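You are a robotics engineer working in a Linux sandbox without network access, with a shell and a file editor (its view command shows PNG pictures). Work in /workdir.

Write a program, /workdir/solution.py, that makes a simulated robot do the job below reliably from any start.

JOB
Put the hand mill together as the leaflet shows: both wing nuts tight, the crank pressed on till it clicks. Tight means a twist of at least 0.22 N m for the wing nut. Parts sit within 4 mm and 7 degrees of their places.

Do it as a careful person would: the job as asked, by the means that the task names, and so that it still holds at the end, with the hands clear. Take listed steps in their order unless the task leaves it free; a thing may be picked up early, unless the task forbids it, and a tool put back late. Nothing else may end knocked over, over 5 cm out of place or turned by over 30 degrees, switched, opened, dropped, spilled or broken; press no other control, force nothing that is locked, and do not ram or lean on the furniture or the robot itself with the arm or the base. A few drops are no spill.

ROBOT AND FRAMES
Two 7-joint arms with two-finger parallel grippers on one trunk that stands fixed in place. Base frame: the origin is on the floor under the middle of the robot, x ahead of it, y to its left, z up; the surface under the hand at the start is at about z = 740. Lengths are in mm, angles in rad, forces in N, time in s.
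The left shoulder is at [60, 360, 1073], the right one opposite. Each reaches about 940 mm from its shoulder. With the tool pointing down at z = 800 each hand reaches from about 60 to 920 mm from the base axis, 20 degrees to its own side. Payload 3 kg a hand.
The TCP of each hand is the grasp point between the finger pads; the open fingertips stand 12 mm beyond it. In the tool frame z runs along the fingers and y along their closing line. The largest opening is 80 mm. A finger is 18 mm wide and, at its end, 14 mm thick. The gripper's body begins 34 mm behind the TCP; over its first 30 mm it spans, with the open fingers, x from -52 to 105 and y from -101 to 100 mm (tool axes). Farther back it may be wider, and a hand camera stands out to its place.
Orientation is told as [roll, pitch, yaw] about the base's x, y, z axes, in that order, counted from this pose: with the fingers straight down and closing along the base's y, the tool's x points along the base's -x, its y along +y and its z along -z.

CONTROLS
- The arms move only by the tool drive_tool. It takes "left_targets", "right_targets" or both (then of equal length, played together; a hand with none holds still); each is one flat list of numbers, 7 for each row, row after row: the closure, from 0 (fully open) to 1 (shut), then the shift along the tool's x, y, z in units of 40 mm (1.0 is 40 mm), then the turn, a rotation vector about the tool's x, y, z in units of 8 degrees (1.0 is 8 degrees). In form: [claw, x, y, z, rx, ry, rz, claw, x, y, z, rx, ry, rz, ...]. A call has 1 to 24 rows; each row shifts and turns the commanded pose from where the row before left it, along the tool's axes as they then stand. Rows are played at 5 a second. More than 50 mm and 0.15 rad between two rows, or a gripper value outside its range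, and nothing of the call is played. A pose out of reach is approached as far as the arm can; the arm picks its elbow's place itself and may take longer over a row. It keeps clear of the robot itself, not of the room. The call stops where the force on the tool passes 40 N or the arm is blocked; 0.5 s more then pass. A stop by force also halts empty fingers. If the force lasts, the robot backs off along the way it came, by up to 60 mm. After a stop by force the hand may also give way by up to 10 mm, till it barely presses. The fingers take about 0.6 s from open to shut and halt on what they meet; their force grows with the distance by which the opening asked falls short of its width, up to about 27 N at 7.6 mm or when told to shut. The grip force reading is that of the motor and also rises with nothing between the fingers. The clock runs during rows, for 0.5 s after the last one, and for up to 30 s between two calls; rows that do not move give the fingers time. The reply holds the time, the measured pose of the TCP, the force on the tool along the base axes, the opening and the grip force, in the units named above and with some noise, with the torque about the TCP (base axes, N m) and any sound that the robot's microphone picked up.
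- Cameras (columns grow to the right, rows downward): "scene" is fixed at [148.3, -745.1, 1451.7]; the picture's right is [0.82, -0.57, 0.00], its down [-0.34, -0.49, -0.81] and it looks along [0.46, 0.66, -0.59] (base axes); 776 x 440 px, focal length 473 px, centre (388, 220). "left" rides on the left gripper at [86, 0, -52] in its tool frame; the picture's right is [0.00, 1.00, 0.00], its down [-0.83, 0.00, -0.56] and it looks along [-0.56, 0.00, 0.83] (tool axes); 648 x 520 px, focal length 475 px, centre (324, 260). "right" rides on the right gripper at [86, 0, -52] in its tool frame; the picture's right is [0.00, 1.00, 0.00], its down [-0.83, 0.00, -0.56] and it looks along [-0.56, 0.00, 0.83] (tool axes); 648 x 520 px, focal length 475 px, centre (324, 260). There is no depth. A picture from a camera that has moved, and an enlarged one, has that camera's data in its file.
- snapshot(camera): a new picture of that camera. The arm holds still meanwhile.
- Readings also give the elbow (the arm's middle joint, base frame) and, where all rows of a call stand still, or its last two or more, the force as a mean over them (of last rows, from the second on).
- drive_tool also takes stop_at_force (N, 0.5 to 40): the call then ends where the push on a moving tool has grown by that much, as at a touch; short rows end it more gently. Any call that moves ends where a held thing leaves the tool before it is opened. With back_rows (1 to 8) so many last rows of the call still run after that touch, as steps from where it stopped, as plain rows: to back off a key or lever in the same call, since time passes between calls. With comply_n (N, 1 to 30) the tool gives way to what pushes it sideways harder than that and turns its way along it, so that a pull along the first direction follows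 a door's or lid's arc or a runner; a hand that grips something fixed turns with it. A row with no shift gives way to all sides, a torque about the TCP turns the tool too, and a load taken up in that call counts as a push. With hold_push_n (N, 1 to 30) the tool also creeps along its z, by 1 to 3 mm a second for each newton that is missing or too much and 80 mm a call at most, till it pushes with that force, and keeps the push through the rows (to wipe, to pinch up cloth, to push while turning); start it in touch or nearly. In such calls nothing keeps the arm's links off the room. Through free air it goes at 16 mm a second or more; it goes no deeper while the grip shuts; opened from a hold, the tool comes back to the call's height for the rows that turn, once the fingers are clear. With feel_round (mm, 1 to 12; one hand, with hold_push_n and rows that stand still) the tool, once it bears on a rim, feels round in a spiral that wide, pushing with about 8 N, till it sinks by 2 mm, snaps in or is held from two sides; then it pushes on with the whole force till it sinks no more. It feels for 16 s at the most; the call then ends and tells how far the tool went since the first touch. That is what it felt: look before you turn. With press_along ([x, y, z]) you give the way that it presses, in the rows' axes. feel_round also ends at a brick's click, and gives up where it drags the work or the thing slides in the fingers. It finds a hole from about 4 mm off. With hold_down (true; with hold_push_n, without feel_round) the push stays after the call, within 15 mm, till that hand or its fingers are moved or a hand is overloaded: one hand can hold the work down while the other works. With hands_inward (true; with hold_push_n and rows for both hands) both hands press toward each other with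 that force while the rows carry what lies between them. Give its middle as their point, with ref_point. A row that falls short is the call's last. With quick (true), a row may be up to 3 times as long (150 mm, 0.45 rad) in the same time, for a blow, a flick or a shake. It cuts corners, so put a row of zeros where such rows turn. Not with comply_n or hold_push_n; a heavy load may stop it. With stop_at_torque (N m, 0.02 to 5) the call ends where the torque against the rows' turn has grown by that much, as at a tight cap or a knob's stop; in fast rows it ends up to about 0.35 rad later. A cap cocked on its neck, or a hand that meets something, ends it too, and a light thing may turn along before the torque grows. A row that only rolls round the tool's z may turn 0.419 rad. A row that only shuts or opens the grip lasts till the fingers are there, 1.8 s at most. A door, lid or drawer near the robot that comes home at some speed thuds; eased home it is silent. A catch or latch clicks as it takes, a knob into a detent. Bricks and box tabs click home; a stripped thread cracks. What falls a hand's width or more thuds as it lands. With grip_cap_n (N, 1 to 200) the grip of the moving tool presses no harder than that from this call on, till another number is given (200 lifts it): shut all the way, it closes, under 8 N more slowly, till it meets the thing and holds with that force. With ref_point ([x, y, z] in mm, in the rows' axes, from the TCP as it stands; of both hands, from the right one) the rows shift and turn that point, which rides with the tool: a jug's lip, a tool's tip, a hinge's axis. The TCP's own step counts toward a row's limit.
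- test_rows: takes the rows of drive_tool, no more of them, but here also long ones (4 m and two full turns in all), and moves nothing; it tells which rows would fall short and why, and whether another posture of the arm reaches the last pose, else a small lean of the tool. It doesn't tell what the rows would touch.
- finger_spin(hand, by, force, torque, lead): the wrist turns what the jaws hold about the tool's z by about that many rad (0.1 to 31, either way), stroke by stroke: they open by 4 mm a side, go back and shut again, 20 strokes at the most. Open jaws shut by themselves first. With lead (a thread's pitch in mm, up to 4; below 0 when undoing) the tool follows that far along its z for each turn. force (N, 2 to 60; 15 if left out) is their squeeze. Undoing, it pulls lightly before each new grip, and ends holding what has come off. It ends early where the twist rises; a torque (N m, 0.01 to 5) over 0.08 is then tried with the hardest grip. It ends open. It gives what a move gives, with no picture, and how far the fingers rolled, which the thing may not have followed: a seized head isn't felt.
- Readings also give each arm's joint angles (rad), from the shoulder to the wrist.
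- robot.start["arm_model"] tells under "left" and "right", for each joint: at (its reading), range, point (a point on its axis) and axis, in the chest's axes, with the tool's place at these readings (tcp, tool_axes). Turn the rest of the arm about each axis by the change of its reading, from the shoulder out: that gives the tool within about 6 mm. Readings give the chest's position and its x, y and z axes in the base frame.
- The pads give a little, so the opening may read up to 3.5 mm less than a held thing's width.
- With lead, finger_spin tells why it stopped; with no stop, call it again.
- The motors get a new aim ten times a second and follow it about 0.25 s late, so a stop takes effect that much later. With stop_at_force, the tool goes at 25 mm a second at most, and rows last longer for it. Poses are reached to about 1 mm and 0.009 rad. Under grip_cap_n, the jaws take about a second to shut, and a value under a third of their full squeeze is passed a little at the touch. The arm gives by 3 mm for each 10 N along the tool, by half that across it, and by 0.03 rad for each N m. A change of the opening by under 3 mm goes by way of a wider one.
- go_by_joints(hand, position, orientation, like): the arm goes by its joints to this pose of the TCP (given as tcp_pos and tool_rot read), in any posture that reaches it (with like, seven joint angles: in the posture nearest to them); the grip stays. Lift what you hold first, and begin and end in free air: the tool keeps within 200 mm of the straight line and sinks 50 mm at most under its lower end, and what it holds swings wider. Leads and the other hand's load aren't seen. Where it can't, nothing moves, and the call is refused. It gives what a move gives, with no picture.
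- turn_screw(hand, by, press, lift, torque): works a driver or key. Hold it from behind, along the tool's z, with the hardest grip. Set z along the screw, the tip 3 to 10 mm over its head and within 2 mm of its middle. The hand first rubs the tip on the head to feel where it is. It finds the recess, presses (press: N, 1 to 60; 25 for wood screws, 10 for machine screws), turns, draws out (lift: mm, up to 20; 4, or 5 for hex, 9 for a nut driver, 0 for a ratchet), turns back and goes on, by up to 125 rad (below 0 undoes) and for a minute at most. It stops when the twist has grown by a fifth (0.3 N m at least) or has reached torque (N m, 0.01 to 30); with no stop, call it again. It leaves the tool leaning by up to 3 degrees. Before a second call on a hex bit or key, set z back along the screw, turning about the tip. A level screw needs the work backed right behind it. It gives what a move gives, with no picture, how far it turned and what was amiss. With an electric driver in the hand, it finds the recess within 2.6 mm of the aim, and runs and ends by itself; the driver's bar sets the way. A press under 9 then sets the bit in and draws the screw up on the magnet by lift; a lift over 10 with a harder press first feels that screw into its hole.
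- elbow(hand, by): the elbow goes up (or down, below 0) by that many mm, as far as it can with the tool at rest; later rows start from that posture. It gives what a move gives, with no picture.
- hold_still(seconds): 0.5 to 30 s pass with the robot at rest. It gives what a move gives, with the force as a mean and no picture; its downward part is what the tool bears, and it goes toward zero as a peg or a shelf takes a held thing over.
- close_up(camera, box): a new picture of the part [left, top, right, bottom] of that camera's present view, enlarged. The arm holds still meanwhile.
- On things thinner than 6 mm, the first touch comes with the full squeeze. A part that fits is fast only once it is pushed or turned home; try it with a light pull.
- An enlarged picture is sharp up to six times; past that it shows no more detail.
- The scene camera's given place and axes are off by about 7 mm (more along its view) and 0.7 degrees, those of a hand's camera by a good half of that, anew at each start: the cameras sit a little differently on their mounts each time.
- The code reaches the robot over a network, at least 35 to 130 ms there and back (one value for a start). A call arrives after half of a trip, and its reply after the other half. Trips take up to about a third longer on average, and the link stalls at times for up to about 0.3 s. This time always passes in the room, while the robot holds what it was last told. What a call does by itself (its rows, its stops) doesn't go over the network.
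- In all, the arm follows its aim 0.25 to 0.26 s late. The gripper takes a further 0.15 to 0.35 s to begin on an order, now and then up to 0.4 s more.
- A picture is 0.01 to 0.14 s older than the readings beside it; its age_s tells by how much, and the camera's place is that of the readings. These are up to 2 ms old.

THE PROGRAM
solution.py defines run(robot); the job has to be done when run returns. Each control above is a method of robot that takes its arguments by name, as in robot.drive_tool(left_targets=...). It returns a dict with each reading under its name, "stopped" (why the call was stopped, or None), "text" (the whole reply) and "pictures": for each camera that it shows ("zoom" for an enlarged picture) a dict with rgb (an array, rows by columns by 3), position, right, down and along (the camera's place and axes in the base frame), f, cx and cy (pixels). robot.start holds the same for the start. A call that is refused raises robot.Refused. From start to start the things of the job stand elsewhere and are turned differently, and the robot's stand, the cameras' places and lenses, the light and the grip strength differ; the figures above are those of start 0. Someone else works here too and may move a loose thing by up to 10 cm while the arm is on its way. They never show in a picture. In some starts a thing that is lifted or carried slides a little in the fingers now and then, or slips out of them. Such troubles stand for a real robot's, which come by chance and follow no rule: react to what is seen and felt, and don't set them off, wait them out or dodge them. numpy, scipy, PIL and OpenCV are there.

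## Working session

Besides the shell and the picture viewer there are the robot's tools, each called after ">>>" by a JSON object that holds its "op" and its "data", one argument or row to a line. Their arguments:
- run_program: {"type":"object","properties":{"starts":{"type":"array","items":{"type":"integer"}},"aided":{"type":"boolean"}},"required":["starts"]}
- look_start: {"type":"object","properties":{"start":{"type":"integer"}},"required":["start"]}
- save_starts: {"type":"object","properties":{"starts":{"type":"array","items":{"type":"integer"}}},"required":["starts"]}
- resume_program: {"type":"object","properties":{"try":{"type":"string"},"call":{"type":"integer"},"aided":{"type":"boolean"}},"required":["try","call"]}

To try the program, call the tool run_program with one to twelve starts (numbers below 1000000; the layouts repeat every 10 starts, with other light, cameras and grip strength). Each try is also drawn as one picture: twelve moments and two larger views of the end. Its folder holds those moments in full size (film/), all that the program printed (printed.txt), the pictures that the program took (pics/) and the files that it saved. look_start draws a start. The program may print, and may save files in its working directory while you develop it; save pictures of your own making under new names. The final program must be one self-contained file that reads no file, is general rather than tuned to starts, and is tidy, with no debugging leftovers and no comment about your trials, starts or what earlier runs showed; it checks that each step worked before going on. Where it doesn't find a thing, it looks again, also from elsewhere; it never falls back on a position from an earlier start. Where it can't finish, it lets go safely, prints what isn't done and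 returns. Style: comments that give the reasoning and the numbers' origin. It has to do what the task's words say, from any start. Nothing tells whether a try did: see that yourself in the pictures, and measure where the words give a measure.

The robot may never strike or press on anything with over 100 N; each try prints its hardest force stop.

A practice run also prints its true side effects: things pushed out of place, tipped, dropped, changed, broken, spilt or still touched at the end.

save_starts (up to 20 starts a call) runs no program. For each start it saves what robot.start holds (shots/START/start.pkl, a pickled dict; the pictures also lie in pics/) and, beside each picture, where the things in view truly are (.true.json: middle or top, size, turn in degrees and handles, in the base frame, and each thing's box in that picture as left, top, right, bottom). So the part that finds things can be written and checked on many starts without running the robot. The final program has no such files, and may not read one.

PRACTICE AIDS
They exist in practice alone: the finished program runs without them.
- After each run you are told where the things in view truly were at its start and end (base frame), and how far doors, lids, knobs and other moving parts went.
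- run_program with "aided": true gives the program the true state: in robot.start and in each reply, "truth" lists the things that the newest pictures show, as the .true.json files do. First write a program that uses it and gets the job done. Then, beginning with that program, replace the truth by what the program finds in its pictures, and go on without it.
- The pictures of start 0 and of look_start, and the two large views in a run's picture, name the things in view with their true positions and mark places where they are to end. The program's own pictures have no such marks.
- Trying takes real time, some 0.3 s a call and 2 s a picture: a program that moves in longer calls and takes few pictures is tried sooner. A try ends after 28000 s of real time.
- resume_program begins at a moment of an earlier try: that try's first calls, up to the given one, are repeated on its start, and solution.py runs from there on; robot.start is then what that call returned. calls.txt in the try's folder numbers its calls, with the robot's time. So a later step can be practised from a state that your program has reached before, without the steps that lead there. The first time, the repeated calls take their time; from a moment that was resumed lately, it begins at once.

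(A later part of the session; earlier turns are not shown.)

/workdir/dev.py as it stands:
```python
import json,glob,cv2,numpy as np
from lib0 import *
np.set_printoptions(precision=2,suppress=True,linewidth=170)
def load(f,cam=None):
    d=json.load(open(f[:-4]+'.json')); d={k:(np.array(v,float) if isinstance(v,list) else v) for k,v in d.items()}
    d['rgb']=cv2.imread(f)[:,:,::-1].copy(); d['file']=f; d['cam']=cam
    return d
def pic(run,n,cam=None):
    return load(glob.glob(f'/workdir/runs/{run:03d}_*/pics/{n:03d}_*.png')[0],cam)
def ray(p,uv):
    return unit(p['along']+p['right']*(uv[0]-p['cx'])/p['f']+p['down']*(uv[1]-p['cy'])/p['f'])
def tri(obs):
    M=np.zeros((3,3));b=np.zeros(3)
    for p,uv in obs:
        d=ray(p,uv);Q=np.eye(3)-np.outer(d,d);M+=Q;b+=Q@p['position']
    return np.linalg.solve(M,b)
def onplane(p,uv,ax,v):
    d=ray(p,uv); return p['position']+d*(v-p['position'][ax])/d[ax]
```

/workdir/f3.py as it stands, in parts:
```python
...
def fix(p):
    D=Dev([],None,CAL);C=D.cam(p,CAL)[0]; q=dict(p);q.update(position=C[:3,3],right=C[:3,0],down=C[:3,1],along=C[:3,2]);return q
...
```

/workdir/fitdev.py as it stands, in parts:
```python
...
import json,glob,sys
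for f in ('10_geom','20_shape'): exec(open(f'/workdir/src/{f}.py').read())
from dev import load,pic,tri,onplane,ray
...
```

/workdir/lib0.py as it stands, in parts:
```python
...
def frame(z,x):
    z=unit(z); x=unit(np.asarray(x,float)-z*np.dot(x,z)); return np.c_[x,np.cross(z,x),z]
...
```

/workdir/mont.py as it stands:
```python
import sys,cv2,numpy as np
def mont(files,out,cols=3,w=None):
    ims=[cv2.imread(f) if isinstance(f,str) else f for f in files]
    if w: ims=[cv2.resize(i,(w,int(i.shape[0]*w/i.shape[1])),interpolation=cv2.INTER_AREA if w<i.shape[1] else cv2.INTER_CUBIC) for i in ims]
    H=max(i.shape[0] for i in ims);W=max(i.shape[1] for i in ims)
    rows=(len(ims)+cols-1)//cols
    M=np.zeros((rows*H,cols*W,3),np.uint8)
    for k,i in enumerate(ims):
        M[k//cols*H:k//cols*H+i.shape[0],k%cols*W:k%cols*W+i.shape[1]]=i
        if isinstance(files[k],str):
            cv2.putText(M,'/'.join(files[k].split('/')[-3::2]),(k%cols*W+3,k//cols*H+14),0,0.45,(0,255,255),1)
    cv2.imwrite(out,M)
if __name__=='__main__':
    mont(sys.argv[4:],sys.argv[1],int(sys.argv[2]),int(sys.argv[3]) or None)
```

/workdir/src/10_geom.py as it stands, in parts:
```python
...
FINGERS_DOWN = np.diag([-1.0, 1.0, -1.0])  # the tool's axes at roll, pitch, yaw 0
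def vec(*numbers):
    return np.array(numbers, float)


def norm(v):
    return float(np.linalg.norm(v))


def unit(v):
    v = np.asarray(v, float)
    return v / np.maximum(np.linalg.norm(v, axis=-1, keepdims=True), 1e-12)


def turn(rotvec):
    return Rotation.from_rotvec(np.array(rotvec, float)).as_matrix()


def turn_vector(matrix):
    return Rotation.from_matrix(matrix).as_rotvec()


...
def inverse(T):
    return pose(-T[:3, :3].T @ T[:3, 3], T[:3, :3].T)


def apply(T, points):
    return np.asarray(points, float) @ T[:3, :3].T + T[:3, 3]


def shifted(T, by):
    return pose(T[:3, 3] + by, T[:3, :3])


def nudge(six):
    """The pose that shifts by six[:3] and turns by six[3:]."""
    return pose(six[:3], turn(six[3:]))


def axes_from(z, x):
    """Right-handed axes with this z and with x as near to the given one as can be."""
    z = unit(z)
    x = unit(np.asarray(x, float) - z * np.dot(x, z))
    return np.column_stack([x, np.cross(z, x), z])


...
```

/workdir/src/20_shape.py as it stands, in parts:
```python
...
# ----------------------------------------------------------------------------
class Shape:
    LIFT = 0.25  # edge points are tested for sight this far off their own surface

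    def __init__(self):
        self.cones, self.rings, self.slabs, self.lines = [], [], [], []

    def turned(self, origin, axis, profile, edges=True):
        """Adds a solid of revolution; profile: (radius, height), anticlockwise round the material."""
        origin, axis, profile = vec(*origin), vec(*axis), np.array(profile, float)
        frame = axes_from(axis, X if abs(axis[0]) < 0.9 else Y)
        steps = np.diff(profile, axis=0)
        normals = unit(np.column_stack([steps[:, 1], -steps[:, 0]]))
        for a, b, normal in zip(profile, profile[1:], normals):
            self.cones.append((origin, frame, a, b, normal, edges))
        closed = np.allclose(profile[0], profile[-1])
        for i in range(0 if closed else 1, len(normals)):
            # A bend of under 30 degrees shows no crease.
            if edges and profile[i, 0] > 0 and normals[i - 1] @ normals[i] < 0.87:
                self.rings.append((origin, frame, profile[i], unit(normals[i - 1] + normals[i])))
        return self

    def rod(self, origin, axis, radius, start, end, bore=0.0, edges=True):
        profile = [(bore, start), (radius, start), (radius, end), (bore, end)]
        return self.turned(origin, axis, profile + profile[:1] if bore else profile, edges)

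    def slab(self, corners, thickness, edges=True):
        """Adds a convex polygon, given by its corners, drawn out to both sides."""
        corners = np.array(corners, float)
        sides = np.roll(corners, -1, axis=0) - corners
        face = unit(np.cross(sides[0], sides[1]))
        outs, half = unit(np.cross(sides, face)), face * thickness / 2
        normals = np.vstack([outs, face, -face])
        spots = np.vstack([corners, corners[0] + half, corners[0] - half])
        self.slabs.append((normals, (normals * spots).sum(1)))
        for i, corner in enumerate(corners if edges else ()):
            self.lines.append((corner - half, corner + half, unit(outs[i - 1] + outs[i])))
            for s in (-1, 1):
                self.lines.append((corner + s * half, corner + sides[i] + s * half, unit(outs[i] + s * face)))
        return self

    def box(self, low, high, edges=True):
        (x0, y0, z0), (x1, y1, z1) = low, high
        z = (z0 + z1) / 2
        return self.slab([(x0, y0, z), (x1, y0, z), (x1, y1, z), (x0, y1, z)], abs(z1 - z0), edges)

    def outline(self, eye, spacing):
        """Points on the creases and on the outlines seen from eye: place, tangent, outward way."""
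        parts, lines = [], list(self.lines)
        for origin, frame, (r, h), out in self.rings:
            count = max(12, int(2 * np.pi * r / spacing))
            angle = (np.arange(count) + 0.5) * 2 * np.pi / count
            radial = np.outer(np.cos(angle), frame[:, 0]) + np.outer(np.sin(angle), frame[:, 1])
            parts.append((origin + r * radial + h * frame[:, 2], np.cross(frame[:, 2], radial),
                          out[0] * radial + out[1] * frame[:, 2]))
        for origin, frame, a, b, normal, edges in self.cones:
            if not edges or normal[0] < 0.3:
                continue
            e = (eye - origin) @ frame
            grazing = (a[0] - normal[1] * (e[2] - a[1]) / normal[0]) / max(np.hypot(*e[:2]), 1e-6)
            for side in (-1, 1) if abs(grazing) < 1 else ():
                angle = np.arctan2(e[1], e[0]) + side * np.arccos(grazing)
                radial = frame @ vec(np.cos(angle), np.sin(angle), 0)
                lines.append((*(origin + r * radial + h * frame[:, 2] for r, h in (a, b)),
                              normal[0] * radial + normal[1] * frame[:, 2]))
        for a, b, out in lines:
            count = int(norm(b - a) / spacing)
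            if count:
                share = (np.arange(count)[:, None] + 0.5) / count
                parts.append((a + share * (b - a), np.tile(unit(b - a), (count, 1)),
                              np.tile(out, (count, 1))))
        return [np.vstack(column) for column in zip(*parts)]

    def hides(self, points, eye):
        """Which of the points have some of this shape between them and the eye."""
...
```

```bash
cd /workdir && cat f1.py | head -30; python3 - <<'EOF'
import pickle
S=pickle.load(open('/workdir/shots/0/start.pkl','rb'))
print([k for k in S]); print(S['arm_model']['left']); print({k:v for k,v in S['pictures']['left'].items() if k!='rgb'})
EOF
```

```text
from fitdev import *
pics=[pic(5,n,'right') for n in (4,9,13,18,22,27,31)]+[pic(5,n,'left') for n in (37,42,46,51,55,60)]
par=dict(x=649.3,y=-130.2,z=877.3,yaw=0,fr=46,ft=8,bore=19.3,br=25.5,bl=92,nr=15,nl=110,nb=8,ny=48,nz=50,no=22.5,ni=17,sx=60.5,sr=3,sl=61,lx=72,lz=11,l0=0,l1=8,px=45,py0=6,py1=84,pz=129)
def scene(q,p):
    s=Shape(); O=(0,0,0)
    s.turned(O,Y,[(q['nb'],-q['nl']),(q['nr'],-q['nl']),(q['nr'],-q['bl']),(q['br'],-q['bl']),(q['br'],-q['ft']),(q['fr'],-q['ft']),(q['fr'],0),(q['bore'],0),(q['bore'],-85),(q['nb'],-85),(q['nb'],-q['nl'])])
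    s.rod((0,-q['ny'],0),Z,q['no'],5,q['nz'],bore=q['ni'])
    for g in (-1,1):
        s.rod((g*q['sx'],0,0),Y,q['sr'],-2,q['sl'])
        s.box(vec(g*40,-q['l0']-.3,-q['lz']),vec(g*q['lx'],-q['l1'],q['lz']),edges=False)
    s.box(vec(-q['px'],q['py0'],-q['pz']),vec(q['px'],-q['py1'],-137),edges=False)
    s.rod((0,-40,0),Z,18,-130,-20,edges=False)
    return [(s,pose(vec(q['x'],q['y'],q['z']),turn(Z*q['yaw']/1000)),True)]
D=Dev(pics,scene,par)
D.fit(['x','y','z']+CAMS,sigs=(3,2,1.5,1))
dims=[k for k in par if k not in('px','py0','py1','pz','lx','lz','l0','l1')]
D.fit(dims+CAMS,sigs=(1,.7,.5,.3,.2,.2))
mont([D.draw(pics[i]) for i in (1,5,7,10,11,12)],'v/a.png',3)
D.fit(dims+CAMS+['lf','rf','lk','rk'],sigs=(.3,.2,.2))
['stopped', 'text', 'time_s', 'left_tcp_pos', 'left_tool_rot', 'left_force', 'left_torque', 'left_opening', 'left_grasp_force', 'left_joint angles', 'left_elbow', 'right_tcp_pos', 'right_tool_rot', 'right_force', 'right_torque', 'right_opening', 'right_grasp_force', 'right_joint angles', 'right_elbow', 'chest position', 'chest axes', 'pictures', 'arm_model']
{'at': [0.08954, -0.05061, 0.04573, 1.93679, 0.00244, 1.25524, 0.13456], 'range': [[-2.86234, 2.86234], [-1.72788, 1.72788], [-2.86234, 2.86234], [0.10472, 3.03687], [-2.86234, 2.86234], [-0.57596, 3.12414], [-3.64774, 2.07694]], 'point': [[60.0, 360.0, 0.0], [60.0, 360.0, 0.0], [44.1, 361.4, 315.6], [125.7, 350.3, 319.8], [512.8, 297.8, 279.1], [512.8, 297.8, 279.1], [600.0, 286.0, 172.1]], 'axis': [[0.0, 0.0, -1.0], [0.0893, 0.996, 0.0], [0.0504, -0.0045, -0.9987], [0.1347, 0.9909, 0.0023], [-0.9421, 0.1274, 0.3102], [0.134, 0.991, 0.0], [-0.0001, 0.0, 1.0]], 'slides': [False, False, False, False, False, False, False], 'tcp': [600.0, 286.0, 72.1], 'tool_axes': [[-1.0, -0.0001, -0.0001], [-0.0001, 1.0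, 0.0], [0.0001, 0.0, -1.0]]}
{'position': array([ 513.8,  285.9, 1197. ]), 'right': array([ 7.e-04,  1.e+00, -3.e-04]), 'down': array([ 8.276e-01, -4.000e-04,  5.614e-01]), 'along': array([ 5.614e-01, -6.000e-04, -8.276e-01]), 'f': 474.9, 'cx': 324.0, 'cy': 260.0, 'age_s': 0.045}
```

>>> {"op": "save_starts", "data": {
  "starts": [10,11,12,13,14,15,16,17,18,19,20,21,22,23,24,25,26,27,28,29]
}}

```text
shots/10: start.pkl, pics/000_scene.true.json, pics/000_right.true.json, pics/000_left.true.json
shots/11: start.pkl, pics/000_scene.true.json, pics/000_right.true.json, pics/000_left.true.json
shots/12: start.pkl, pics/000_scene.true.json, pics/000_right.true.json, pics/000_left.true.json
shots/13: start.pkl, pics/000_scene.true.json, pics/000_right.true.json, pics/000_left.true.json
shots/14: start.pkl, pics/000_scene.true.json, pics/000_right.true.json, pics/000_left.true.json
shots/15: start.pkl, pics/000_scene.true.json, pics/000_right.true.json, pics/000_left.true.json
shots/16: start.pkl, pics/000_scene.true.json, pics/000_right.true.json, pics/000_left.true.json
shots/17: start.pkl, pics/000_scene.true.json, pics/000_right.true.json, pics/000_left.true.json
shots/18: start.pkl, pics/000_scene.true.json, pics/000_right.true.json, pics/000_left.true.json
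shots/19: start.pkl, pics/000_scene.true.json, pics/000_right.true.json, pics/000_left.true.json
shots/20: start.pkl, pics/000_scene.true.json, pics/000_right.true.json, pics/000_left.true.json
shots/21: start.pkl, pics/000_scene.true.json, pics/000_right.true.json, pics/000_left.true.json
shots/22: start.pkl, pics/000_scene.true.json, pics/000_right.true.json, pics/000_left.true.json
shots/23: start.pkl, pics/000_scene.true.json, pics/000_right.true.json, pics/000_left.true.json
shots/24: start.pkl, pics/000_scene.true.json, pics/000_right.true.json, pics/000_left.true.json
shots/25: start.pkl, pics/000_scene.true.json, pics/000_right.true.json, pics/000_left.true.json
shots/26: start.pkl, pics/000_scene.true.json, pics/000_right.true.json, pics/000_left.true.json
shots/27: start.pkl, pics/000_scene.true.json, pics/000_right.true.json, pics/000_left.true.json
shots/28: start.pkl, pics/000_scene.true.json, pics/000_right.true.json, pics/000_left.true.json
shots/29: start.pkl, pics/000_scene.true.json, pics/000_right.true.json, pics/000_left.true.json
```

```bash
cd /workdir && cat > c1.py <<'EOF'
import cv2,numpy as np,sys
from mont import mont
ims=[]
for s,cam in ((1,'right'),(9,'right'),(13,'right'),(26,'right'),(1,'left'),(6,'left'),(17,'left'),(24,'left')):
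    rgb=cv2.imread(f'shots/{s}/pics/000_{cam}.png')[:,:,::-1]
    lg=np.log(cv2.GaussianBlur(rgb.astype(np.float32),(0,0),1)+6)
    f=np.dstack([lg[...,0]-lg[...,1],lg[...,1]-lg[...,2],lg.mean(2)])
    med=np.median(f[100:380,100:550].reshape(-1,3),0); print(s,cam,med); f-=med
    grey=np.clip(-(f[...,0]+f[...,1])/(med[0]+med[1]),0,1)
    red=np.clip(f[...,0]/0.8,0,1); brass=np.clip(f[...,1]/0.6,0,1)
    ims+=[rgb[:,:,::-1],(np.dstack([grey,brass,red])*255).astype(np.uint8)]
mont(ims,'v/a.png',4,480)
EOF
python3 c1.py
```

```text
1 right [0.21144676 0.22099352 4.4968953 ]
9 right [0.2694962  0.26565552 4.702815  ]
13 right [0.2624104  0.31742358 4.540325  ]
26 right [0.2539618 0.2739725 4.6215744]
1 left [0.257658  0.2553196 4.4270186]
6 left [0.28653717 0.3556509  4.780999  ]
17 left [0.26384926 0.27636886 4.406841  ]
24 left [0.23671865 0.30647898 4.62969   ]
```

View /workdir/v/a.png

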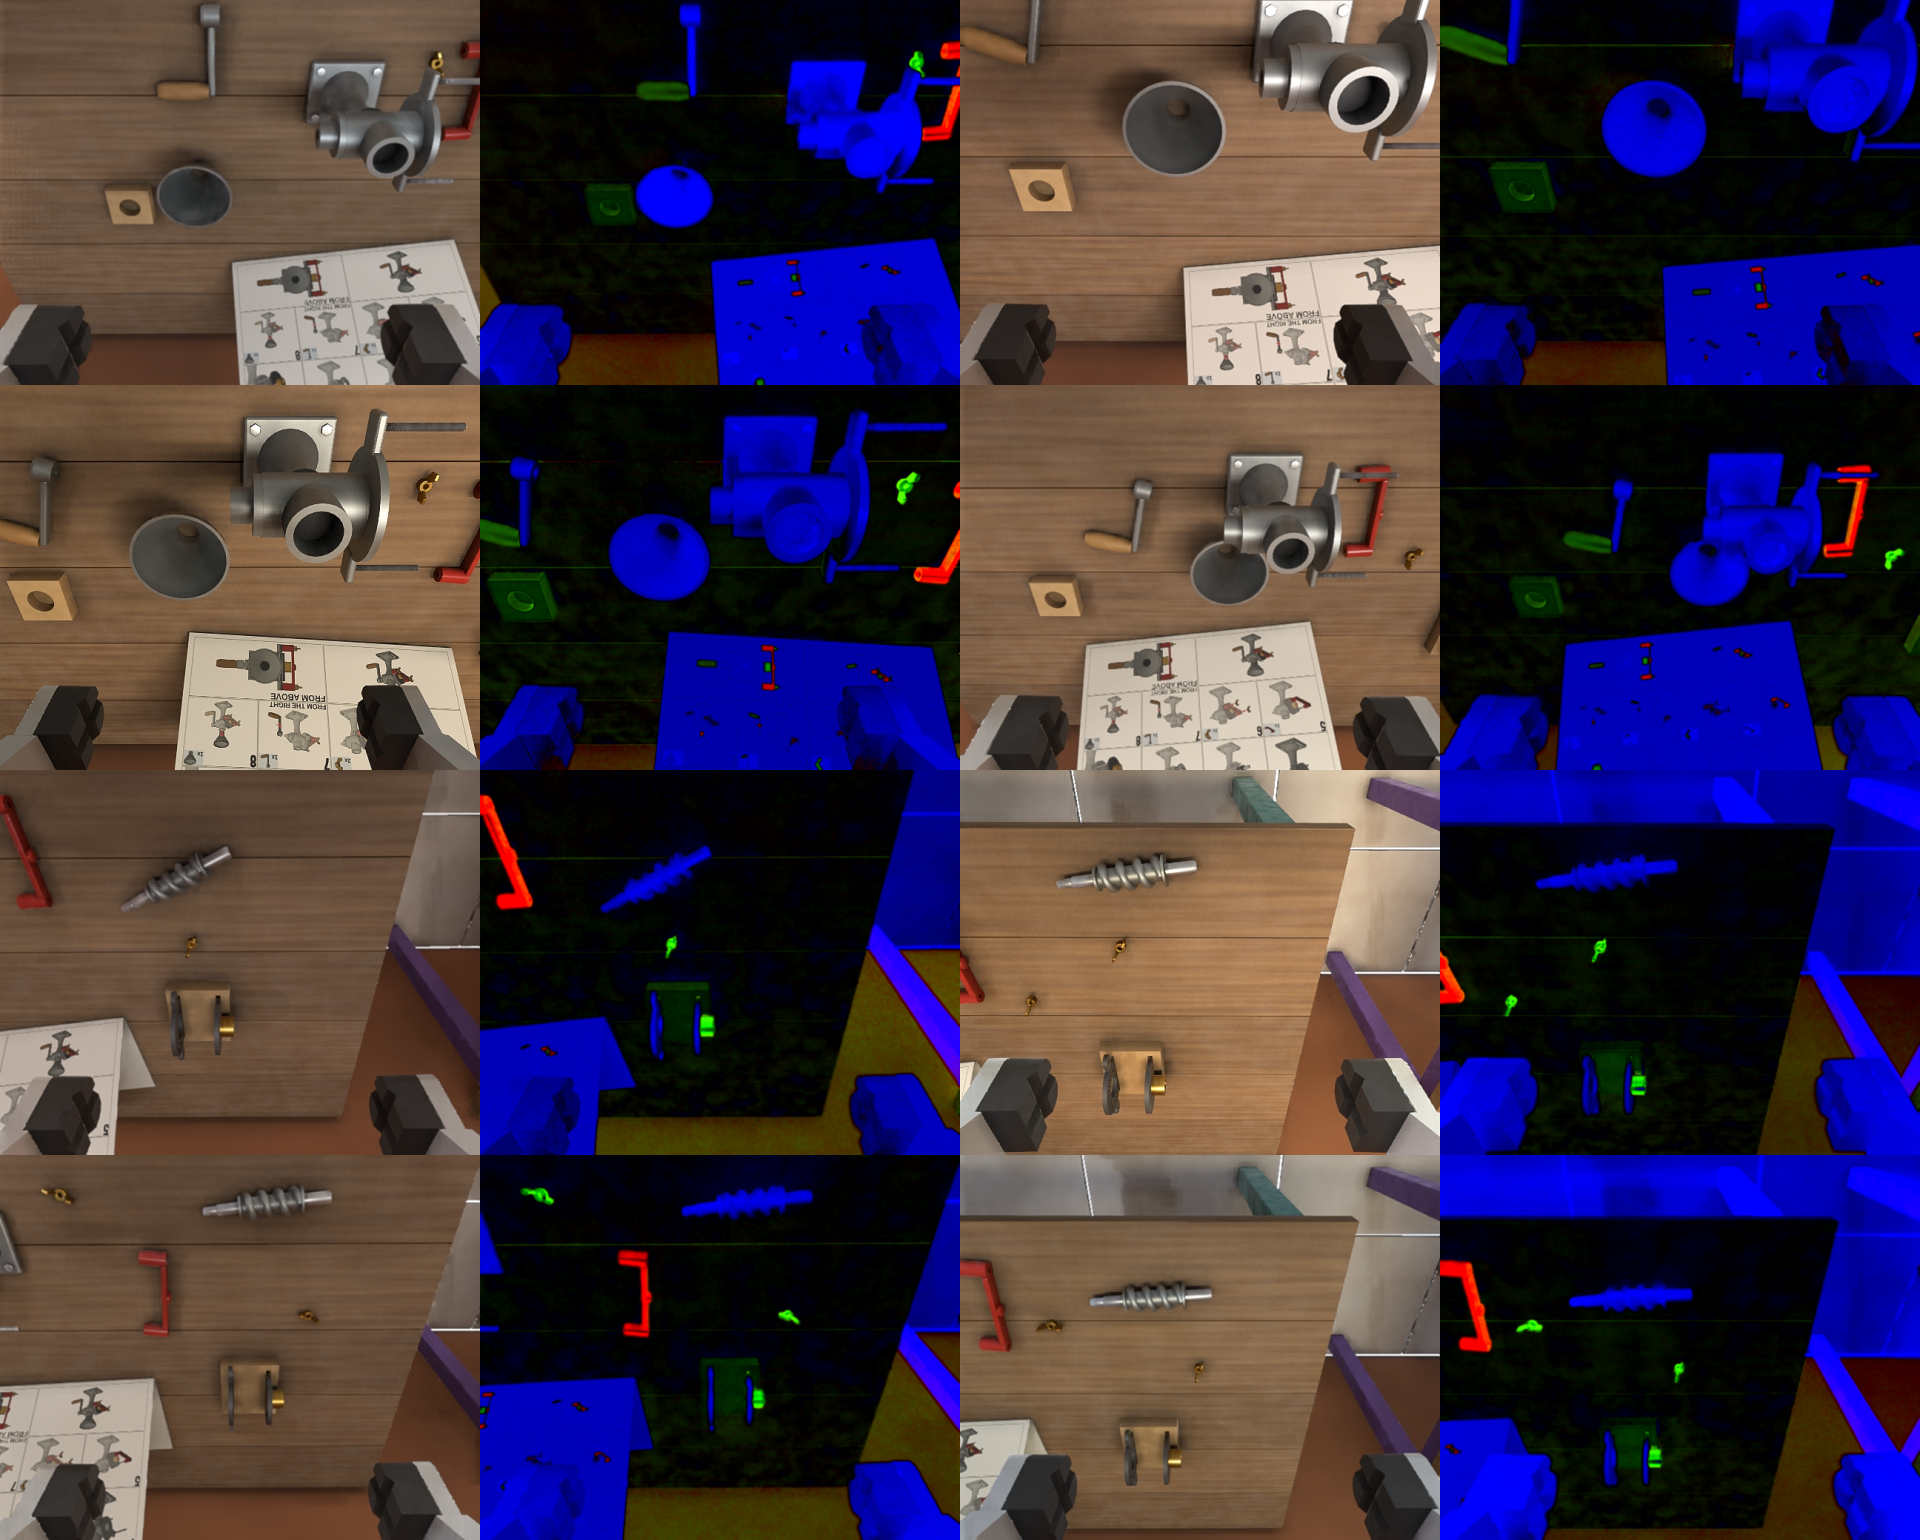

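```bash
cd /workdir && cp src/20_shape.py old_shape.py && sed -i "s#for f in ('10_geom','20_shape'): exec(open(f'/workdir/src/{f}.py').read())#exec(open('/workdir/src/10_geom.py').read()); exec(open('/workdir/old_shape.py').read())#" fitdev.py && python3 - <<'EOF'
s=open('/workdir/src/20_shape.py').read()
s=s.replace('''    LIFT = 0.25  # edge points are tested for sight this far off their own surface

    def __init__(self):
        self.cones, self.rings, self.slabs, self.lines = [], [], [], []
''','''    def __init__(self, colour="grey"):
        self.cones, self.rings, self.slabs, self.lines = [], [], [], []
        self.lumps = []  # (colour, corners) of convex pieces, for silhouettes
        self.skin = np.zeros((0, 3))  # points on the surface, for clearances
        self.colour = colour

    def paint(self, colour):
        """Sets the colour of the pieces that are added next."""
        self.colour = colour
        return self

    @property
    def middle(self):
        return (self.skin.min(0) + self.skin.max(0)) / 2

    @property
    def size(self):
        return 2 * np.linalg.norm(self.skin - self.middle, axis=1).max()

    def cover(self, points):
        """Adds skin points; of those that share a 5 mm cell, one is enough."""
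        points = np.vstack([self.skin, points])
        self.skin = points[np.unique(np.round(points / 5), axis=0, return_index=True)[1]]
''')
s=s.replace('''            self.cones.append((origin, frame, a, b, normal, edges))
''','''            self.cones.append((origin, frame, a, b, normal, edges))
            if normal[0] > 0:
                self.lumps.append((self.colour, np.vstack([circle(origin, frame, *end, 16) for end in (a, b)])))
            self.cover(np.vstack([circle(origin, frame, r, h, int(r) + 6)
                                  for r, h in np.linspace(a, b, int(norm(b - a) / 6) + 2)]))
''')
s=s.replace('''        self.slabs.append((normals, (normals * spots).sum(1)))
''','''        self.slabs.append((normals, (normals * spots).sum(1)))
        self.lumps.append((self.colour, np.vstack([corners - half, corners + half])))
        step = max(5, np.abs(sides).max() / 20)
        rim = np.vstack([np.linspace(c, c + s, int(norm(s) / step) + 2) for c, s in zip(corners, sides)])
        inward = np.linspace(rim, corners.mean(0), int(np.abs(sides).max() / step / 2) + 1).reshape(-1, 3)
        self.cover(np.vstack([inward - half, inward + half]))
''')
s=s.replace('''            count = max(12, int(2 * np.pi * r / spacing))
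            angle = (np.arange(count) + 0.5) * 2 * np.pi / count
            radial = np.outer(np.cos(angle), frame[:, 0]) + np.outer(np.sin(angle), frame[:, 1])
''','''            radial = circle(np.zeros(3), frame, 1, 0, max(12, int(2 * np.pi * r / spacing)))
''')
s=s.replace('''class Shape:''','''def circle(origin, frame, radius, height, count):
    angle = np.arange(count) * 2 * np.pi / count
    return origin + np.column_stack([radius * np.cos(angle), radius * np.sin(angle), 0 * angle + height]) @ frame.T


class Shape:''')
s=s.replace('''        parts, lines = [], list(self.lines)''','''        parts, lines = [], list(self.lines)''')
open('/workdir/src/20_shape.py','w').write(s)
EOF
cat > f7.py <<'EOF'
from f3 import *
# leaflet, rack, mill foot
pics=[load('runs/005_start0/pics/000_right.png','right'),load('runs/005_start0/pics/000_left.png','left'),pic(3,2,'right'),pic(15,353,'left'),pic(20,430,'left')]
a=fix(pics[2]); 
cv2.imwrite('v/b.png',np.hstack([p['rgb'][:,:,::-1] for p in pics[:3]]))
EOF
python3 f7.py
```

```text
(no output)
```

View /workdir/v/b.png

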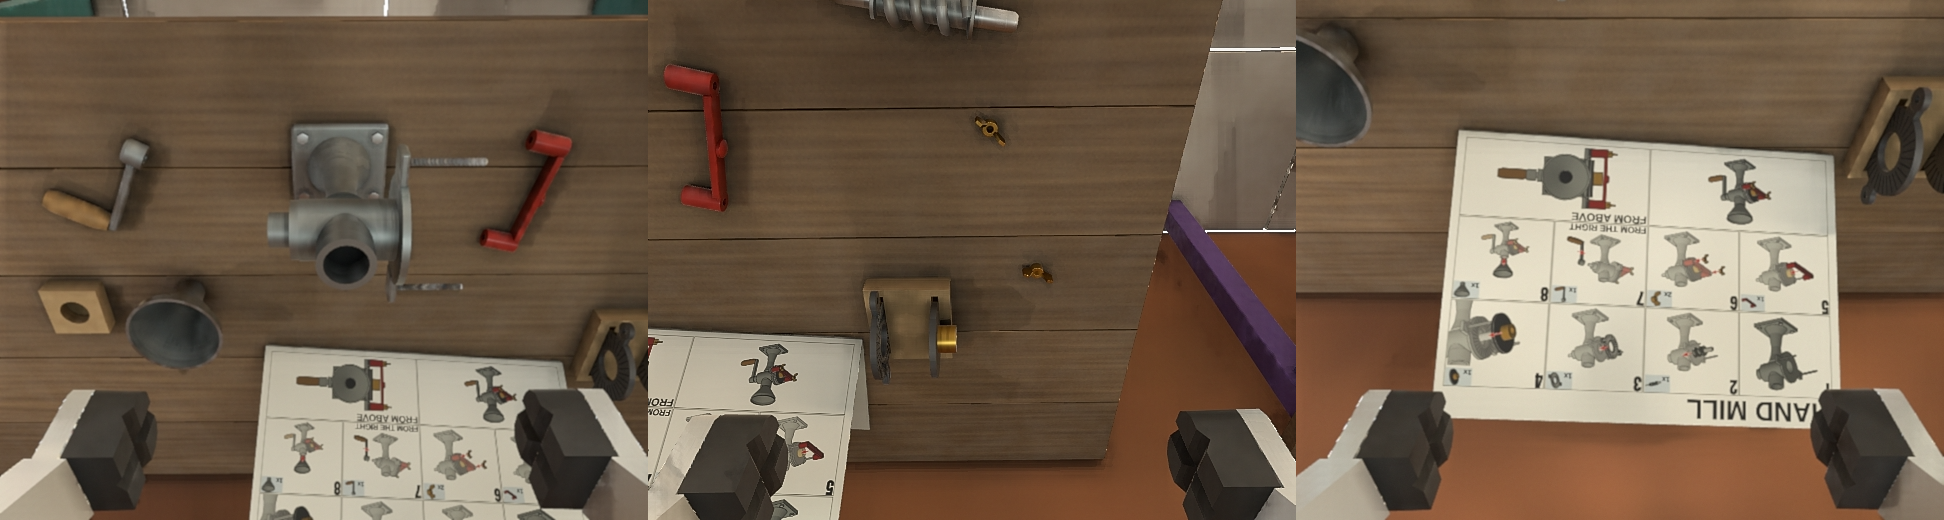

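```bash
cd /workdir && cat >> f7.py <<'EOF'
A=onplane(a,(163,130),2,741);B=onplane(a,(537,155),2,741);print(A,B,norm(A-B))
d=unit(B-A)
for uv in ((136,413),(545,430)):
    r=ray(a,uv); 
    for E in (A,B):
        t=(E-a['position'])@d/(r@d); print(a['position']+t*r-E)
b=fix(pics[1]); print([onplane(b,uv,2,z) for uv,z in (((216,278),740),((302,278),740),((215,292),762),((303,292),762),((285,358),762))])
for uv in ((592-0,0),(460,460),(520,205)): print(onplane(b,uv,2,740))
print(onplane(fix(pics[0]),(300,18),2,740))
EOF
python3 f7.py
cat > src/25_parts.py <<'EOF'


# ----------------------------------------------------------------------------
# The mill and its parts.  Sizes were measured in enlarged pictures.
# The mill's frame lies in the middle of its flange: y along the studs, z up.
# A part's frame has y along its axis; it goes on towards -y.
# ----------------------------------------------------------------------------
ORIGIN = (0, 0, 0)
AXIS_HEIGHT = 140  # of the mill's axis over the table
STUD_X = 60
UPRIGHT = turn(X * np.pi / 2)  # stands a part's axis on end


def mill_shape():
    shape = Shape().turned(ORIGIN, Y, [
        (7.3, -109.8), (15, -109.8), (15, -91.4), (26, -91.4), (26, -6), (45.8, -6), (45.8, 0),
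        (19, 0), (19, -85), (7.3, -85), (7.3, -109.8)])
    shape.rod((0, -48, 0), Z, 23, 5, 51.8, bore=17.3)
    for side in (-1, 1):
        shape.rod((side * STUD_X, 0, 0), Y, 3, -2, 59)
        shape.box((side * 40, -8, -11), (side * 72, -0.3, 11), edges=False)
    shape.turned((0, -39, 0), Z, [(32, -129), (18, -105), (15, -70), (19, -20)], edges=False)
    return shape.box((-45, -84, -AXIS_HEIGHT), (45, 6, -129), edges=False)


def auger_shape():
    shape = Shape().turned(ORIGIN, Y, [
        (0, 0), (3.3, 0), (5.5, 2.2), (5.5, 17.3), (6.9, 19.3), (6.9, 47), (13.9, 47), (13.9, 50), (0, 50)])
    shape.rod(ORIGIN, Y, 17, 53, 127, edges=False)  # stands for the helix, whose turn is not known
    return shape.turned(ORIGIN, Y, [(0, 127), (18, 127), (18, 130), (7.9, 130), (7.9, 163.7), (5.6, 166), (0, 166)])


def eared_shape():
    shape = Shape().rod(ORIGIN, Y, 45, -3.5, 3.5, bore=20)
    for side in (-1, 1):
        shape.rod((side * STUD_X, 0, 0), Y, 10.6, -3.5, 3.5, bore=3.5)
        shape.box((side * 40, -3.4, -6), (side * 55, 3.4, 6), edges=False)
    return shape


def hubbed_shape():
    shape = Shape().rod(ORIGIN, Y, 44, 0, 7, bore=8.4).paint("brass")
    return shape.turned(ORIGIN, Y, [(16, 7), (16, 28), (8.4, 28), (8.4, 7)])


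def bridge_shape():
    shape = Shape("red").box((-55, 31, -9), (55, 37.9, 9)).rod(ORIGIN, Y, 9, 37, 42)
    for side in (-1, 1):
        shape.rod((side * STUD_X, 0, 0), Y, 10, 0, 38, bore=3.4)
    return shape


def nut_shape():
    shape = Shape("brass").rod(ORIGIN, Y, 7.5, 0, 9.5, bore=3.3)
    for side in (-1, 1):
        wing = [(5.1, 0.5), (17.7, 9.5), (17.7, 21), (11, 21), (5.1, 9.5)]
        shape.slab([(side * r, y, 0) for r, y in wing], 3.3)
    return shape


def crank_shape():
    shape = Shape().turned(ORIGIN, Y, [(0, 18), (5.8, 18), (5.8, 0), (13.2, 0), (13.2, 19), (10.3, 22), (0, 22)])
    shape.box((10, 6, -5), (98, 15, 5)).paint("wood")
    return shape.turned((95, 0, 0), Y, [(0, 15), (8.8, 15), (12.2, 29.5), (12.2, 75), (8.8, 85), (0, 85)])


def hopper_shape():
    return Shape().turned(ORIGIN, Y, [
        (14.3, 0), (16.8, 0), (16.8, 22), (54, 77.5), (54, 85), (50.4, 85), (50.4, 76), (14.3, 19), (14.3, 0)])


def hand_boxes(opening):
    """The hand as boxes (low, high) in its tool frame: pads, fingers, body, camera, wrist."""
    gap = opening / 2
    boxes = [((-9.5, gap, -12), (9.5, gap + 14.5, 12)), ((-11, gap, -34), (11, gap + 26, -12))]
    boxes += [((x0, -y1, z0), (x1, -y0, z1)) for (x0, y0, z0), (x1, y1, z1) in boxes]
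    boxes += [((-52, -101, -105), (40, 101, -34)), ((40, -25, -100), (106, 25, -42)),
              ((-55, -55, -260), (55, 55, -105))]
    return np.array(boxes, float)


class Thing:
    """Something on the table.  Its rests are the poses it can lie in, each with the period of
    its looks as it is turned about the vertical."""

    def __init__(self, name, shape, *rests):
        self.name, self.shape, self.rests = name, shape, rests
        self.pose = None

    @property
    def middle(self):
        return apply(self.pose, self.shape.middle)

    def at(self, T):
        """A copy at another pose."""
        other = copy.copy(self)
        other.pose = T
        return other


def resting(height, axes=np.eye(3), period=2 * np.pi):
    return pose(Z * height, axes), period
EOF
cat > src/40_vision.py <<'EOF'


# ----------------------------------------------------------------------------
# Seeing: things are found by their silhouettes in colour, then measured by their edges.
# ----------------------------------------------------------------------------
CAMERA = pose((86, 0, -52), axes_from((-0.5614, 0, 0.8276), Y))  # a hand's camera in its tool frame
FOCAL, PICTURE = 475, vec(648, 520)


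class Camera:
    """What is learnt about a hand's camera: how it really sits, and the table's colour in it."""

    def __init__(self):
        self.mount = np.eye(4)
        self.table_colour = None


def ramp(value, low, high):
    return np.clip((value - low) / (high - low), 0, 1)


class View:
    def __init__(self, picture, camera, blinds):
        axes = np.column_stack([picture[name] for name in ("right", "down", "along")])
        self.given = pose(picture["position"], turn(turn_vector(axes)))
        self.camera, self.blinds = camera, blinds  # blinds: the hands, which hide things
        self.jitter = np.eye(4)  # the arm's reading is off by a few tenths of a mm in each posture
        self.f, self.centre = picture["f"], vec(picture["cx"], picture["cy"]) - 0.5
        # In logarithms a shadow or a colour cast is a mere offset.
        self.log = cv2.GaussianBlur(np.log(np.asarray(picture["rgb"], np.float32) + 10), (0, 0), 0.8)
        self.size = vec(*self.log.shape[1::-1])

    @property
    def pose(self):
        return self.given @ self.camera.mount @ self.jitter

    def project(self, points):
        q = apply(inverse(self.pose), points)
        return q[..., :2] / np.maximum(q[..., 2:], 1) * self.f + self.centre

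    def on_level(self, pixels, z):
        T = self.pose
        pixels = np.asarray(pixels, float)
        rays = np.concatenate([(pixels - self.centre) / self.f, np.ones_like(pixels[..., :1])], -1) @ T[:3, :3].T
        return T[:3, 3] + rays * (z - T[2, 3]) / np.minimum(rays[..., 2:], -1e-6)

    def inside(self, pixels, border=0):
        return np.all((pixels >= border) & (pixels <= self.size - 1 - border), -1)

    def lumps(self, thing):
        return [(colour, self.project(apply(thing.pose, corners))) for colour, corners in thing.shape.lumps]

    def covered(self, things, grow=5):
        """The pixels on these things or on a hand."""
        mask = np.zeros(self.log.shape[:2], np.uint8)
        for thing in [*things, *self.blinds]:
            for (_, corners), (_, pixels) in zip(thing.shape.lumps, self.lumps(thing)):
                if apply(inverse(self.pose) @ thing.pose, corners)[:, 2].min() > 10:
                    fill(mask, pixels)
        return cv2.dilate(mask, np.ones((grow, grow), np.uint8)) > 0

    @functools.cached_property
    def colours(self):
        """For each colour a map from 0 to 1.  The table is the yardstick: against it steel and
        paper are 0.3 to 0.5 less warm, the bridge 0.8 redder, brass 0.6 and light wood 0.15 yellower."""
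        red, green, blue = np.moveaxis(self.log, 2, 0)
        tones = np.dstack([red - green, green - blue, (red + green + blue) / 3])
        if self.camera.table_colour is None:
            ahead = self.on_level(np.dstack(np.indices(red.shape)[::-1]), TABLE_GUESS)
            self.camera.table_colour = np.median(tones[in_work_area(ahead) & ~self.covered([])], 0)
        warm, yellow, light = np.moveaxis(tones - self.camera.table_colour, 2, 0)
        plain = ramp(warm, 0.4, 0.25)
        return {"grey": ramp(-warm - yellow, 0.08, 0.2), "red": 1 - plain,
                "brass": ramp(yellow, 0.22, 0.36) * plain,
                "wood": ramp(yellow + 0.15 * light, 0.07, 0.16) * plain}

    def edge_points(self, thing, others):
        """The thing's edges that are in sight: places, pixels, normals in the picture."""
        eye = self.pose[:3, 3]
        spacing = max(thing.shape.size / 70, 3 * norm(thing.middle - eye) / self.f)
        places, tangents, outs = thing.shape.outline(apply(inverse(thing.pose), eye), spacing)
        # Lifted a little off their own surface, so that it does not hide them.
        lifted, tangents = apply(thing.pose, places + 0.25 * outs), tangents @ thing.pose[:3, :3].T
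        places = apply(thing.pose, places)
        pixels = self.project(places)
        seen = self.inside(pixels, 5)
        for other in [thing, *others, *self.blinds]:
            back = inverse(other.pose)
            seen[seen] = ~other.shape.hides(apply(back, lifted[seen]), apply(back, eye))
        along = unit(self.project(places + 0.01 * tangents) - pixels)
        return places[seen], pixels[seen], along[seen] @ [[0, -1], [1, 0]]

    def steps(self, pixels, normals, reach):
        """The four strongest colour steps along each normal: offsets in pixels, and weights."""
        offsets = np.arange(-reach - 2, reach + 3, dtype=np.float32)
        profile = 0
        for aside in (-3, -1.5, 0, 1.5, 3):
            where = (pixels + aside * normals @ [[0, 1], [-1, 0]])[:, None] + normals[:, None] * offsets[:, None]
            profile = profile + cv2.remap(self.log, where.astype(np.float32), None, cv2.INTER_LINEAR,
                                          borderMode=cv2.BORDER_REPLICATE) / 5
        slope = (profile[:, 2:] - profile[:, :-2]) / 2
        grey = slope.mean(2)
        # A change of hue counts more than one of brightness, which a shadow makes too.
        strength = np.sqrt(grey ** 2 + 6 * ((slope - grey[..., None]) ** 2).sum(2))
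        before, here, after = strength[:, :-2], strength[:, 1:-1], strength[:, 2:]
        peak = np.where((here > before) & (here >= after), here, 0)
        fraction = 0.5 * (before - after) / np.minimum(before - 2 * here + after, -1e-9)
        best = np.argsort(-peak, 1)[:, :4]
        peak = np.take_along_axis(peak, best, 1)
        return (np.take_along_axis(offsets[2:-2] + np.clip(fraction, -0.5, 0.5), best, 1),
                peak ** 2 / (peak ** 2 + 0.035 ** 2))


def fill(mask, pixels):
    cv2.fillConvexPoly(mask, cv2.convexHull(np.round(pixels * 8).astype(np.int32)), 1, shift=3)


# Where things can stand: between the table's near edge and its far one, and within the arms' reach.
TABLE_GUESS = 740


def in_work_area(points):
    return (points[..., 0] > 470) & (points[..., 0] < 1120) & (np.abs(points[..., 1]) < 720)


class Silhouettes:
    """Matches the silhouettes of a shape against the colours of a view, shrunk to a handy size."""

    def __init__(self, view, thing, known, table):
        self.view, self.thing = view, thing
        span = thing.shape.size * view.f / norm(view.on_level(view.centre, table) - view.pose[:3, 3])
        self.scale = min(1.0, 70 / span)
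        self.span = span
        free = ~view.covered(known)
        self.pad = int(3 * span * self.scale) + 80
        # +1 on the colour, -1 off it, 0 where something hides the table or the picture ends.
        self.maps = {colour: np.pad(cv2.resize(((2 * view.colours[colour] - 1) * free).astype(np.float32), None,
                                               fx=self.scale, fy=self.scale, interpolation=cv2.INTER_AREA), self.pad)
                     for colour in {colour for colour, _ in thing.shape.lumps}}

    def match(self, T, reach):
        """Slides the silhouette of pose T by up to reach pixels.  Returns the best score, from 1
        (its colours inside and none of them round it) down, and the pose for it."""
        thing = self.thing.at(T)
        lumps = [(colour, (pixels + 0.5) * self.scale - 0.5 + self.pad) for colour, pixels in self.view.lumps(thing)]
        every = np.vstack([pixels for _, pixels in lumps])
        low, high = np.floor(every.min(0)).astype(int) - 4, np.ceil(every.max(0)).astype(int) + 5
        reach = int(reach * self.scale) + 1
        if low.min() < reach or np.any(high + reach > next(iter(self.maps.values())).shape[::-1]):
            return -1.0, T
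        masks = {colour: np.zeros((high - low)[::-1], np.uint8) for colour in self.maps}
        for colour, pixels in lumps:
            fill(masks[colour], pixels - low)
        layers = sum(masks.values())
        scores = 0
        for colour, mask in masks.items():
            inner = (mask > 0) & (layers == 1)
            ring = (cv2.dilate(mask, np.ones((7, 7), np.uint8)) > 0) & (layers == 0)
            kernel = (inner - ring * inner.sum() / max(ring.sum(), 1)) / (2 * max((layers == 1).sum(), 1))
            window = self.maps[colour][low[1] - reach:high[1] + reach, low[0] - reach:high[0] + reach]
            scores = scores + cv2.matchTemplate(window, kernel.astype(np.float32), cv2.TM_CCORR)
        _, score, _, where = cv2.minMaxLoc(scores)
        middle = thing.middle
        moved = self.view.on_level(self.view.project(middle) + (vec(*where) - reach) / self.scale, middle[2])
        return score, shifted(T, moved - middle)

    def search(self, table):
        """The best poses in each part of the picture that has some of the colour, best first."""
        cell = max(60, 0.6 * self.span)
        found = []
        main = self.maps[self.thing.shape.lumps[0][0]]
        for pixel in itertools.product(*(np.arange(cell / 2, end + cell / 2, cell) for end in self.view.size)):
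            (u0, v0), (u1, v1) = (((vec(*pixel) + s * 0.7 * cell) * self.scale + self.pad).astype(int) for s in (-1, 1))
            if (main[v0:v1, u0:u1] > 0).sum() < 0.012 * (self.span * self.scale) ** 2:
                continue
            for rest, period in self.thing.rests:
                middle = apply(rest, self.thing.shape.middle)
                spot = self.view.on_level(pixel, table + middle[2])
                if in_work_area(spot):
                    tries = [self.match(pose(spot, turn(Z * yaw)) @ shifted(rest, -middle), cell / 2)
                             for yaw in np.arange(0, period, np.pi / 12)]
                    found += sorted(tries, key=lambda pair: -pair[0])[:2]
        found = [self.polish(T) for score, T in sorted(found, key=lambda pair: -pair[0])[:12] if score > 0.2]
        return sorted(found, key=lambda pair: -pair[0])

    def polish(self, T):
        """Tries finer turns at the place where the silhouette was found."""
        middle = apply(T, self.thing.shape.middle)
        return max((self.match(pose(middle, turn(Z * yaw)) @ shifted(T, -middle), 0.15 * self.span)
                    for yaw in np.linspace(-0.2, 0.2, 9)), key=lambda pair: pair[0])


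class Loose:
    """A thing whose pose is to be fitted: it may shift and turn along the axes of frame, by about slack."""

    def __init__(self, thing, frame, slack):
        self.thing, self.frame, self.slack = thing, frame, slack


HELD_STILL = [1e-3] * 3 + [1e-5] * 3
JITTER = [0.3] * 3 + [0.0007] * 3
MOUNT = [4] * 3 + [0.01] * 3  # the cameras' given places are off by this much


def fit(views, loose, scales, others=(), cameras=()):
    """Moves the loose things, and the mounts of these cameras, till their edges lie on the colour
    steps in the views.  Each edge point is drawn to the steps within about scale mm, and the
    scale is narrowed round by round.  Returns for each thing the share of its edges that was met."""
    slack = np.concatenate([item.slack for item in loose] + [JITTER] * len(views) + [MOUNT] * len(cameras))
    total = np.zeros(len(slack))
    things = [item.thing for item in loose]
    for scale in scales:
        rows, offsets, weights, owners, widths = [], [], [], [], []
        for (v, view), (t, item) in itertools.product(enumerate(views), enumerate(loose)):
            places, pixels, normals = view.edge_points(item.thing, [o for o in (*things, *others) if o is not item.thing])
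            if len(places) < 4:
                continue
            q = apply(inverse(view.pose), places)
            pixel_mm = q[:, 2] / view.f
            width = np.maximum(scale, 0.6 * pixel_mm)
            offset, weight = view.steps(pixels, normals, int(3 * np.median(width / pixel_mm)) + 2)
            # How far an edge moves along its normal, in mm at its depth, as its place moves.
            slope = np.column_stack([normals, -(normals * q[:, :2]).sum(1) / q[:, 2]])
            local = slope @ view.pose[:3, :3].T @ item.frame[:3, :3]
            row = np.zeros((len(places), len(slack) // 6, 6))
            row[:, t] = np.hstack([local, np.cross(apply(inverse(item.frame), places), local)])
            row[:, len(loose) + v] = -np.hstack([slope, np.cross(q, slope)])
            if view.camera in cameras:
                row[:, len(loose) + len(views) + cameras.index(view.camera)] = row[:, len(loose) + v]
            rows.append(row.reshape(len(places), -1))
            offsets.append(offset * pixel_mm[:, None])
            weights.append(weight)
            widths.append(width)
            owners.append(np.full(len(places), t))
        if not rows:
            return [0.0] * len(loose)
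        rows, offsets, weights, owners, widths = map(np.concatenate, (rows, offsets, weights, owners, widths))
        change = np.zeros(len(slack))
        for _ in range(8):
            share = weights * np.exp(-0.5 * ((offsets - (rows @ change)[:, None]) / widths[:, None]) ** 2)
            share /= share.sum(1, keepdims=True) + 0.15  # the rest stands for "none of these"
            # Neighbouring points err alike, so each counts less than its own scatter would allow.
            trust = share / (0.4 + widths[:, None]) ** 2
            change = np.linalg.solve(rows.T @ (rows * trust.sum(1)[:, None]) + np.diag(slack ** -2.0),
                                     rows.T @ (trust * offsets).sum(1) - total / slack ** 2)
        total += change
        changes = iter(nudge(six) for six in change.reshape(-1, 6))
        for item in loose:
            item.thing.pose = item.frame @ next(changes) @ inverse(item.frame) @ item.thing.pose
        for view in views:
            view.jitter = view.jitter @ next(changes)
        for camera in cameras:
            camera.mount = camera.mount @ next(changes)
    return [float(share[owners == t].sum() / max((owners == t).sum(), 20)) for t in range(len(loose))]
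EOF
sed -i '1i import copy\nimport functools\nimport itertools\n' src/10_geom.py; head -8 src/10_geom.py
```

```text
[ 918.39 -276.46  741.  ] [950.97 145.38 741.  ] 423.0888918831744
[151.28 -11.69 258.48]
[-1197.03    92.46   755.91]
[-596.9    46.11  531.84]
[150.8  -11.65 263.45]
[array([853.5 , 158.22, 740.  ]), array([854.66, 260.32, 740.  ]), array([857.21, 160.51, 762.  ]), array([858.4 , 262.02, 762.  ]), array([966.32, 235.58, 762.  ])]
[564.51 514.23 740.  ]
[1230.81  507.82  740.  ]
[759.14 498.12 740.  ]
[ 509.29 -215.76  740.  ]
import copy
import functools
import itertools

import cv2
import numpy as np
from scipy.spatial.transform import Rotation
```

```bash
cd /workdir && cat > tv.py <<'EOF'
import pickle,json,time,sys,glob
for f in ('10_geom','20_shape','25_parts','40_vision'): exec(open(f'/workdir/src/{f}.py').read())
from mont import mont
np.set_printoptions(precision=1,suppress=True,linewidth=170)
def hand(T,opening):
    s=Shape()
    for lo,hi in hand_boxes(opening): s.box(lo,hi,edges=False)
    return Thing('hand',s).at(T)
def draw(view,things,k=1):
    im=np.clip(np.exp(view.log)-10,0,255).astype(np.uint8)[:,:,::-1].copy()
    im=cv2.resize(im,None,fx=k,fy=k)
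    for t in things:
        for u,v in view.edge_points(t,[o for o in things if o is not t])[1]: cv2.circle(im,(int(((u+.5)*k-.5)*16),int(((v+.5)*k-.5)*16)),10,(0,255,0),-1,cv2.LINE_AA,4)
    m=view.covered([],1); im[m]=im[m]*0.6+vec(80,0,80)
    return im
lean=turn(Y*np.pi/6)
K=dict(mill=Thing('mill',mill_shape(),(pose(Z*140,turn(-Z*.3)),.6)),
 auger=Thing('auger',auger_shape(),resting(18)),bridge=Thing('bridge',bridge_shape(),resting(10)),
 nut=Thing('nut',nut_shape(),resting(0,UPRIGHT,np.pi)),crank=Thing('crank',crank_shape(),resting(12.7),resting(12.7,turn(Y*np.pi))),
 hopper=Thing('hopper',hopper_shape(),resting(0,UPRIGHT,.1)),eared=Thing('eared',eared_shape(),resting(47.4,period=np.pi)),hubbed=Thing('hubbed',hubbed_shape(),resting(46.4)),
 leaflet=Thing('leaflet',Shape().slab([(0,-211,0),(0,211,0),(151,211,261),(151,-211,261)],3),(pose(ORIGIN,turn(-Z*.6)),1.2)),
 block=Thing('block',Shape('wood').box((-35,-35,0),(35,35,20)),resting(0,period=np.pi/2)))
def views(s):
    S=pickle.load(open(f'shots/{s}/start.pkl','rb')); V={}
    for side in ('left','right'):
        T=pose(S[side+'_tcp_pos'],Rotation.from_euler('xyz',S[side+'_tool_rot']).as_matrix()@FINGERS_DOWN)
        V[side]=View(S['pictures'][side],Camera(),[hand(T,80)])
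    return V
def onflat(t): return Loose(t,pose(t.middle),[20,20,.3,.003,.003,.3])
if __name__=='__main__':
    ims=[]
    for s in map(int,sys.argv[1:]):
        V=views(s); out=f'{s}:'
        for side in ('right','left'):
            v=V[side]; known=[] if side=='right' else [M]
            truth=json.load(open(f'shots/{s}/pics/000_{side}.true.json'))['things']
            for name in (('mill','leaflet','hopper','crank','block') if side=='right' else ('leaflet','auger','bridge','hubbed','eared','nut','nut')):
                t0=time.time(); F=Silhouettes(v,K[name],known,740).search(740)
                if not F: out+=f' {name} none;'; continue
                t=K[name].at(F[0][1]); e=fit([v],[onflat(t)],(4,2.5,1.5,1),known)[0]
                tr=[norm(vec(*x['centre'][:2])-t.middle[:2]) for x in truth if name in x['name'] and name!='mill']
                out+=f' {name} {F[0][0]:.2f}/{e:.2f} '+(f'd{min(tr):.0f}' if tr else str(t.pose[:2,3].round()))+f' {time.time()-t0:.0f}s;'
                if name=='mill': M=t
                if F[0][0]>.4: known.append(t)
            ims.append(draw(v,known))
        print(out,flush=True)
    mont(ims[:6],'v/a.png',3)
EOF
python3 tv.py 1 6 9
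```

```text
1: mill 0.75/0.00 [ 642. -132.] 0s; leaflet 0.45/0.00 [ 947. -145.] 0s; hopper 0.89/0.00 d7 0s; crank 0.79/0.00 d10 1s; block 0.47/0.00 [ 837. -518.] 0s; leaflet none; auger 0.80/0.00 d2 1s; bridge 0.69/0.00 d3 0s; hubbed 0.75/0.00 d2 1s; eared 0.70/0.00 d3 0s; nut 0.74/0.00 d4 0s; nut none;
6: mill 0.69/0.00 [697. -89.] 0s; leaflet 0.54/0.00 [ 979. -236.] 0s; hopper 0.62/0.00 d8 0s; crank 0.79/0.00 d7 2s; block 0.46/0.00 [ 891. -467.] 0s; leaflet none; auger 0.80/0.00 d9 1s; bridge 0.32/0.00 d5 0s; hubbed 0.65/0.00 d9 2s; eared 0.72/0.00 d6 0s; nut 0.83/0.00 d8 0s; nut 0.79/0.00 d7 0s;
9: mill 0.60/0.00 [648.  68.] 0s; leaflet 0.32/0.00 [930.  97.] 0s; hopper 0.92/0.00 d1 0s; crank 0.52/0.00 d2 1s; block 0.58/0.00 [ 840. -311.] 0s; leaflet none; auger 0.77/0.00 d6 0s; bridge 0.87/0.00 d4 0s; hubbed 0.59/0.00 d9 1s; eared 0.67/0.00 d4 0s; nut 0.76/0.00 d6 0s; nut 0.68/0.00 d6 0s;
```

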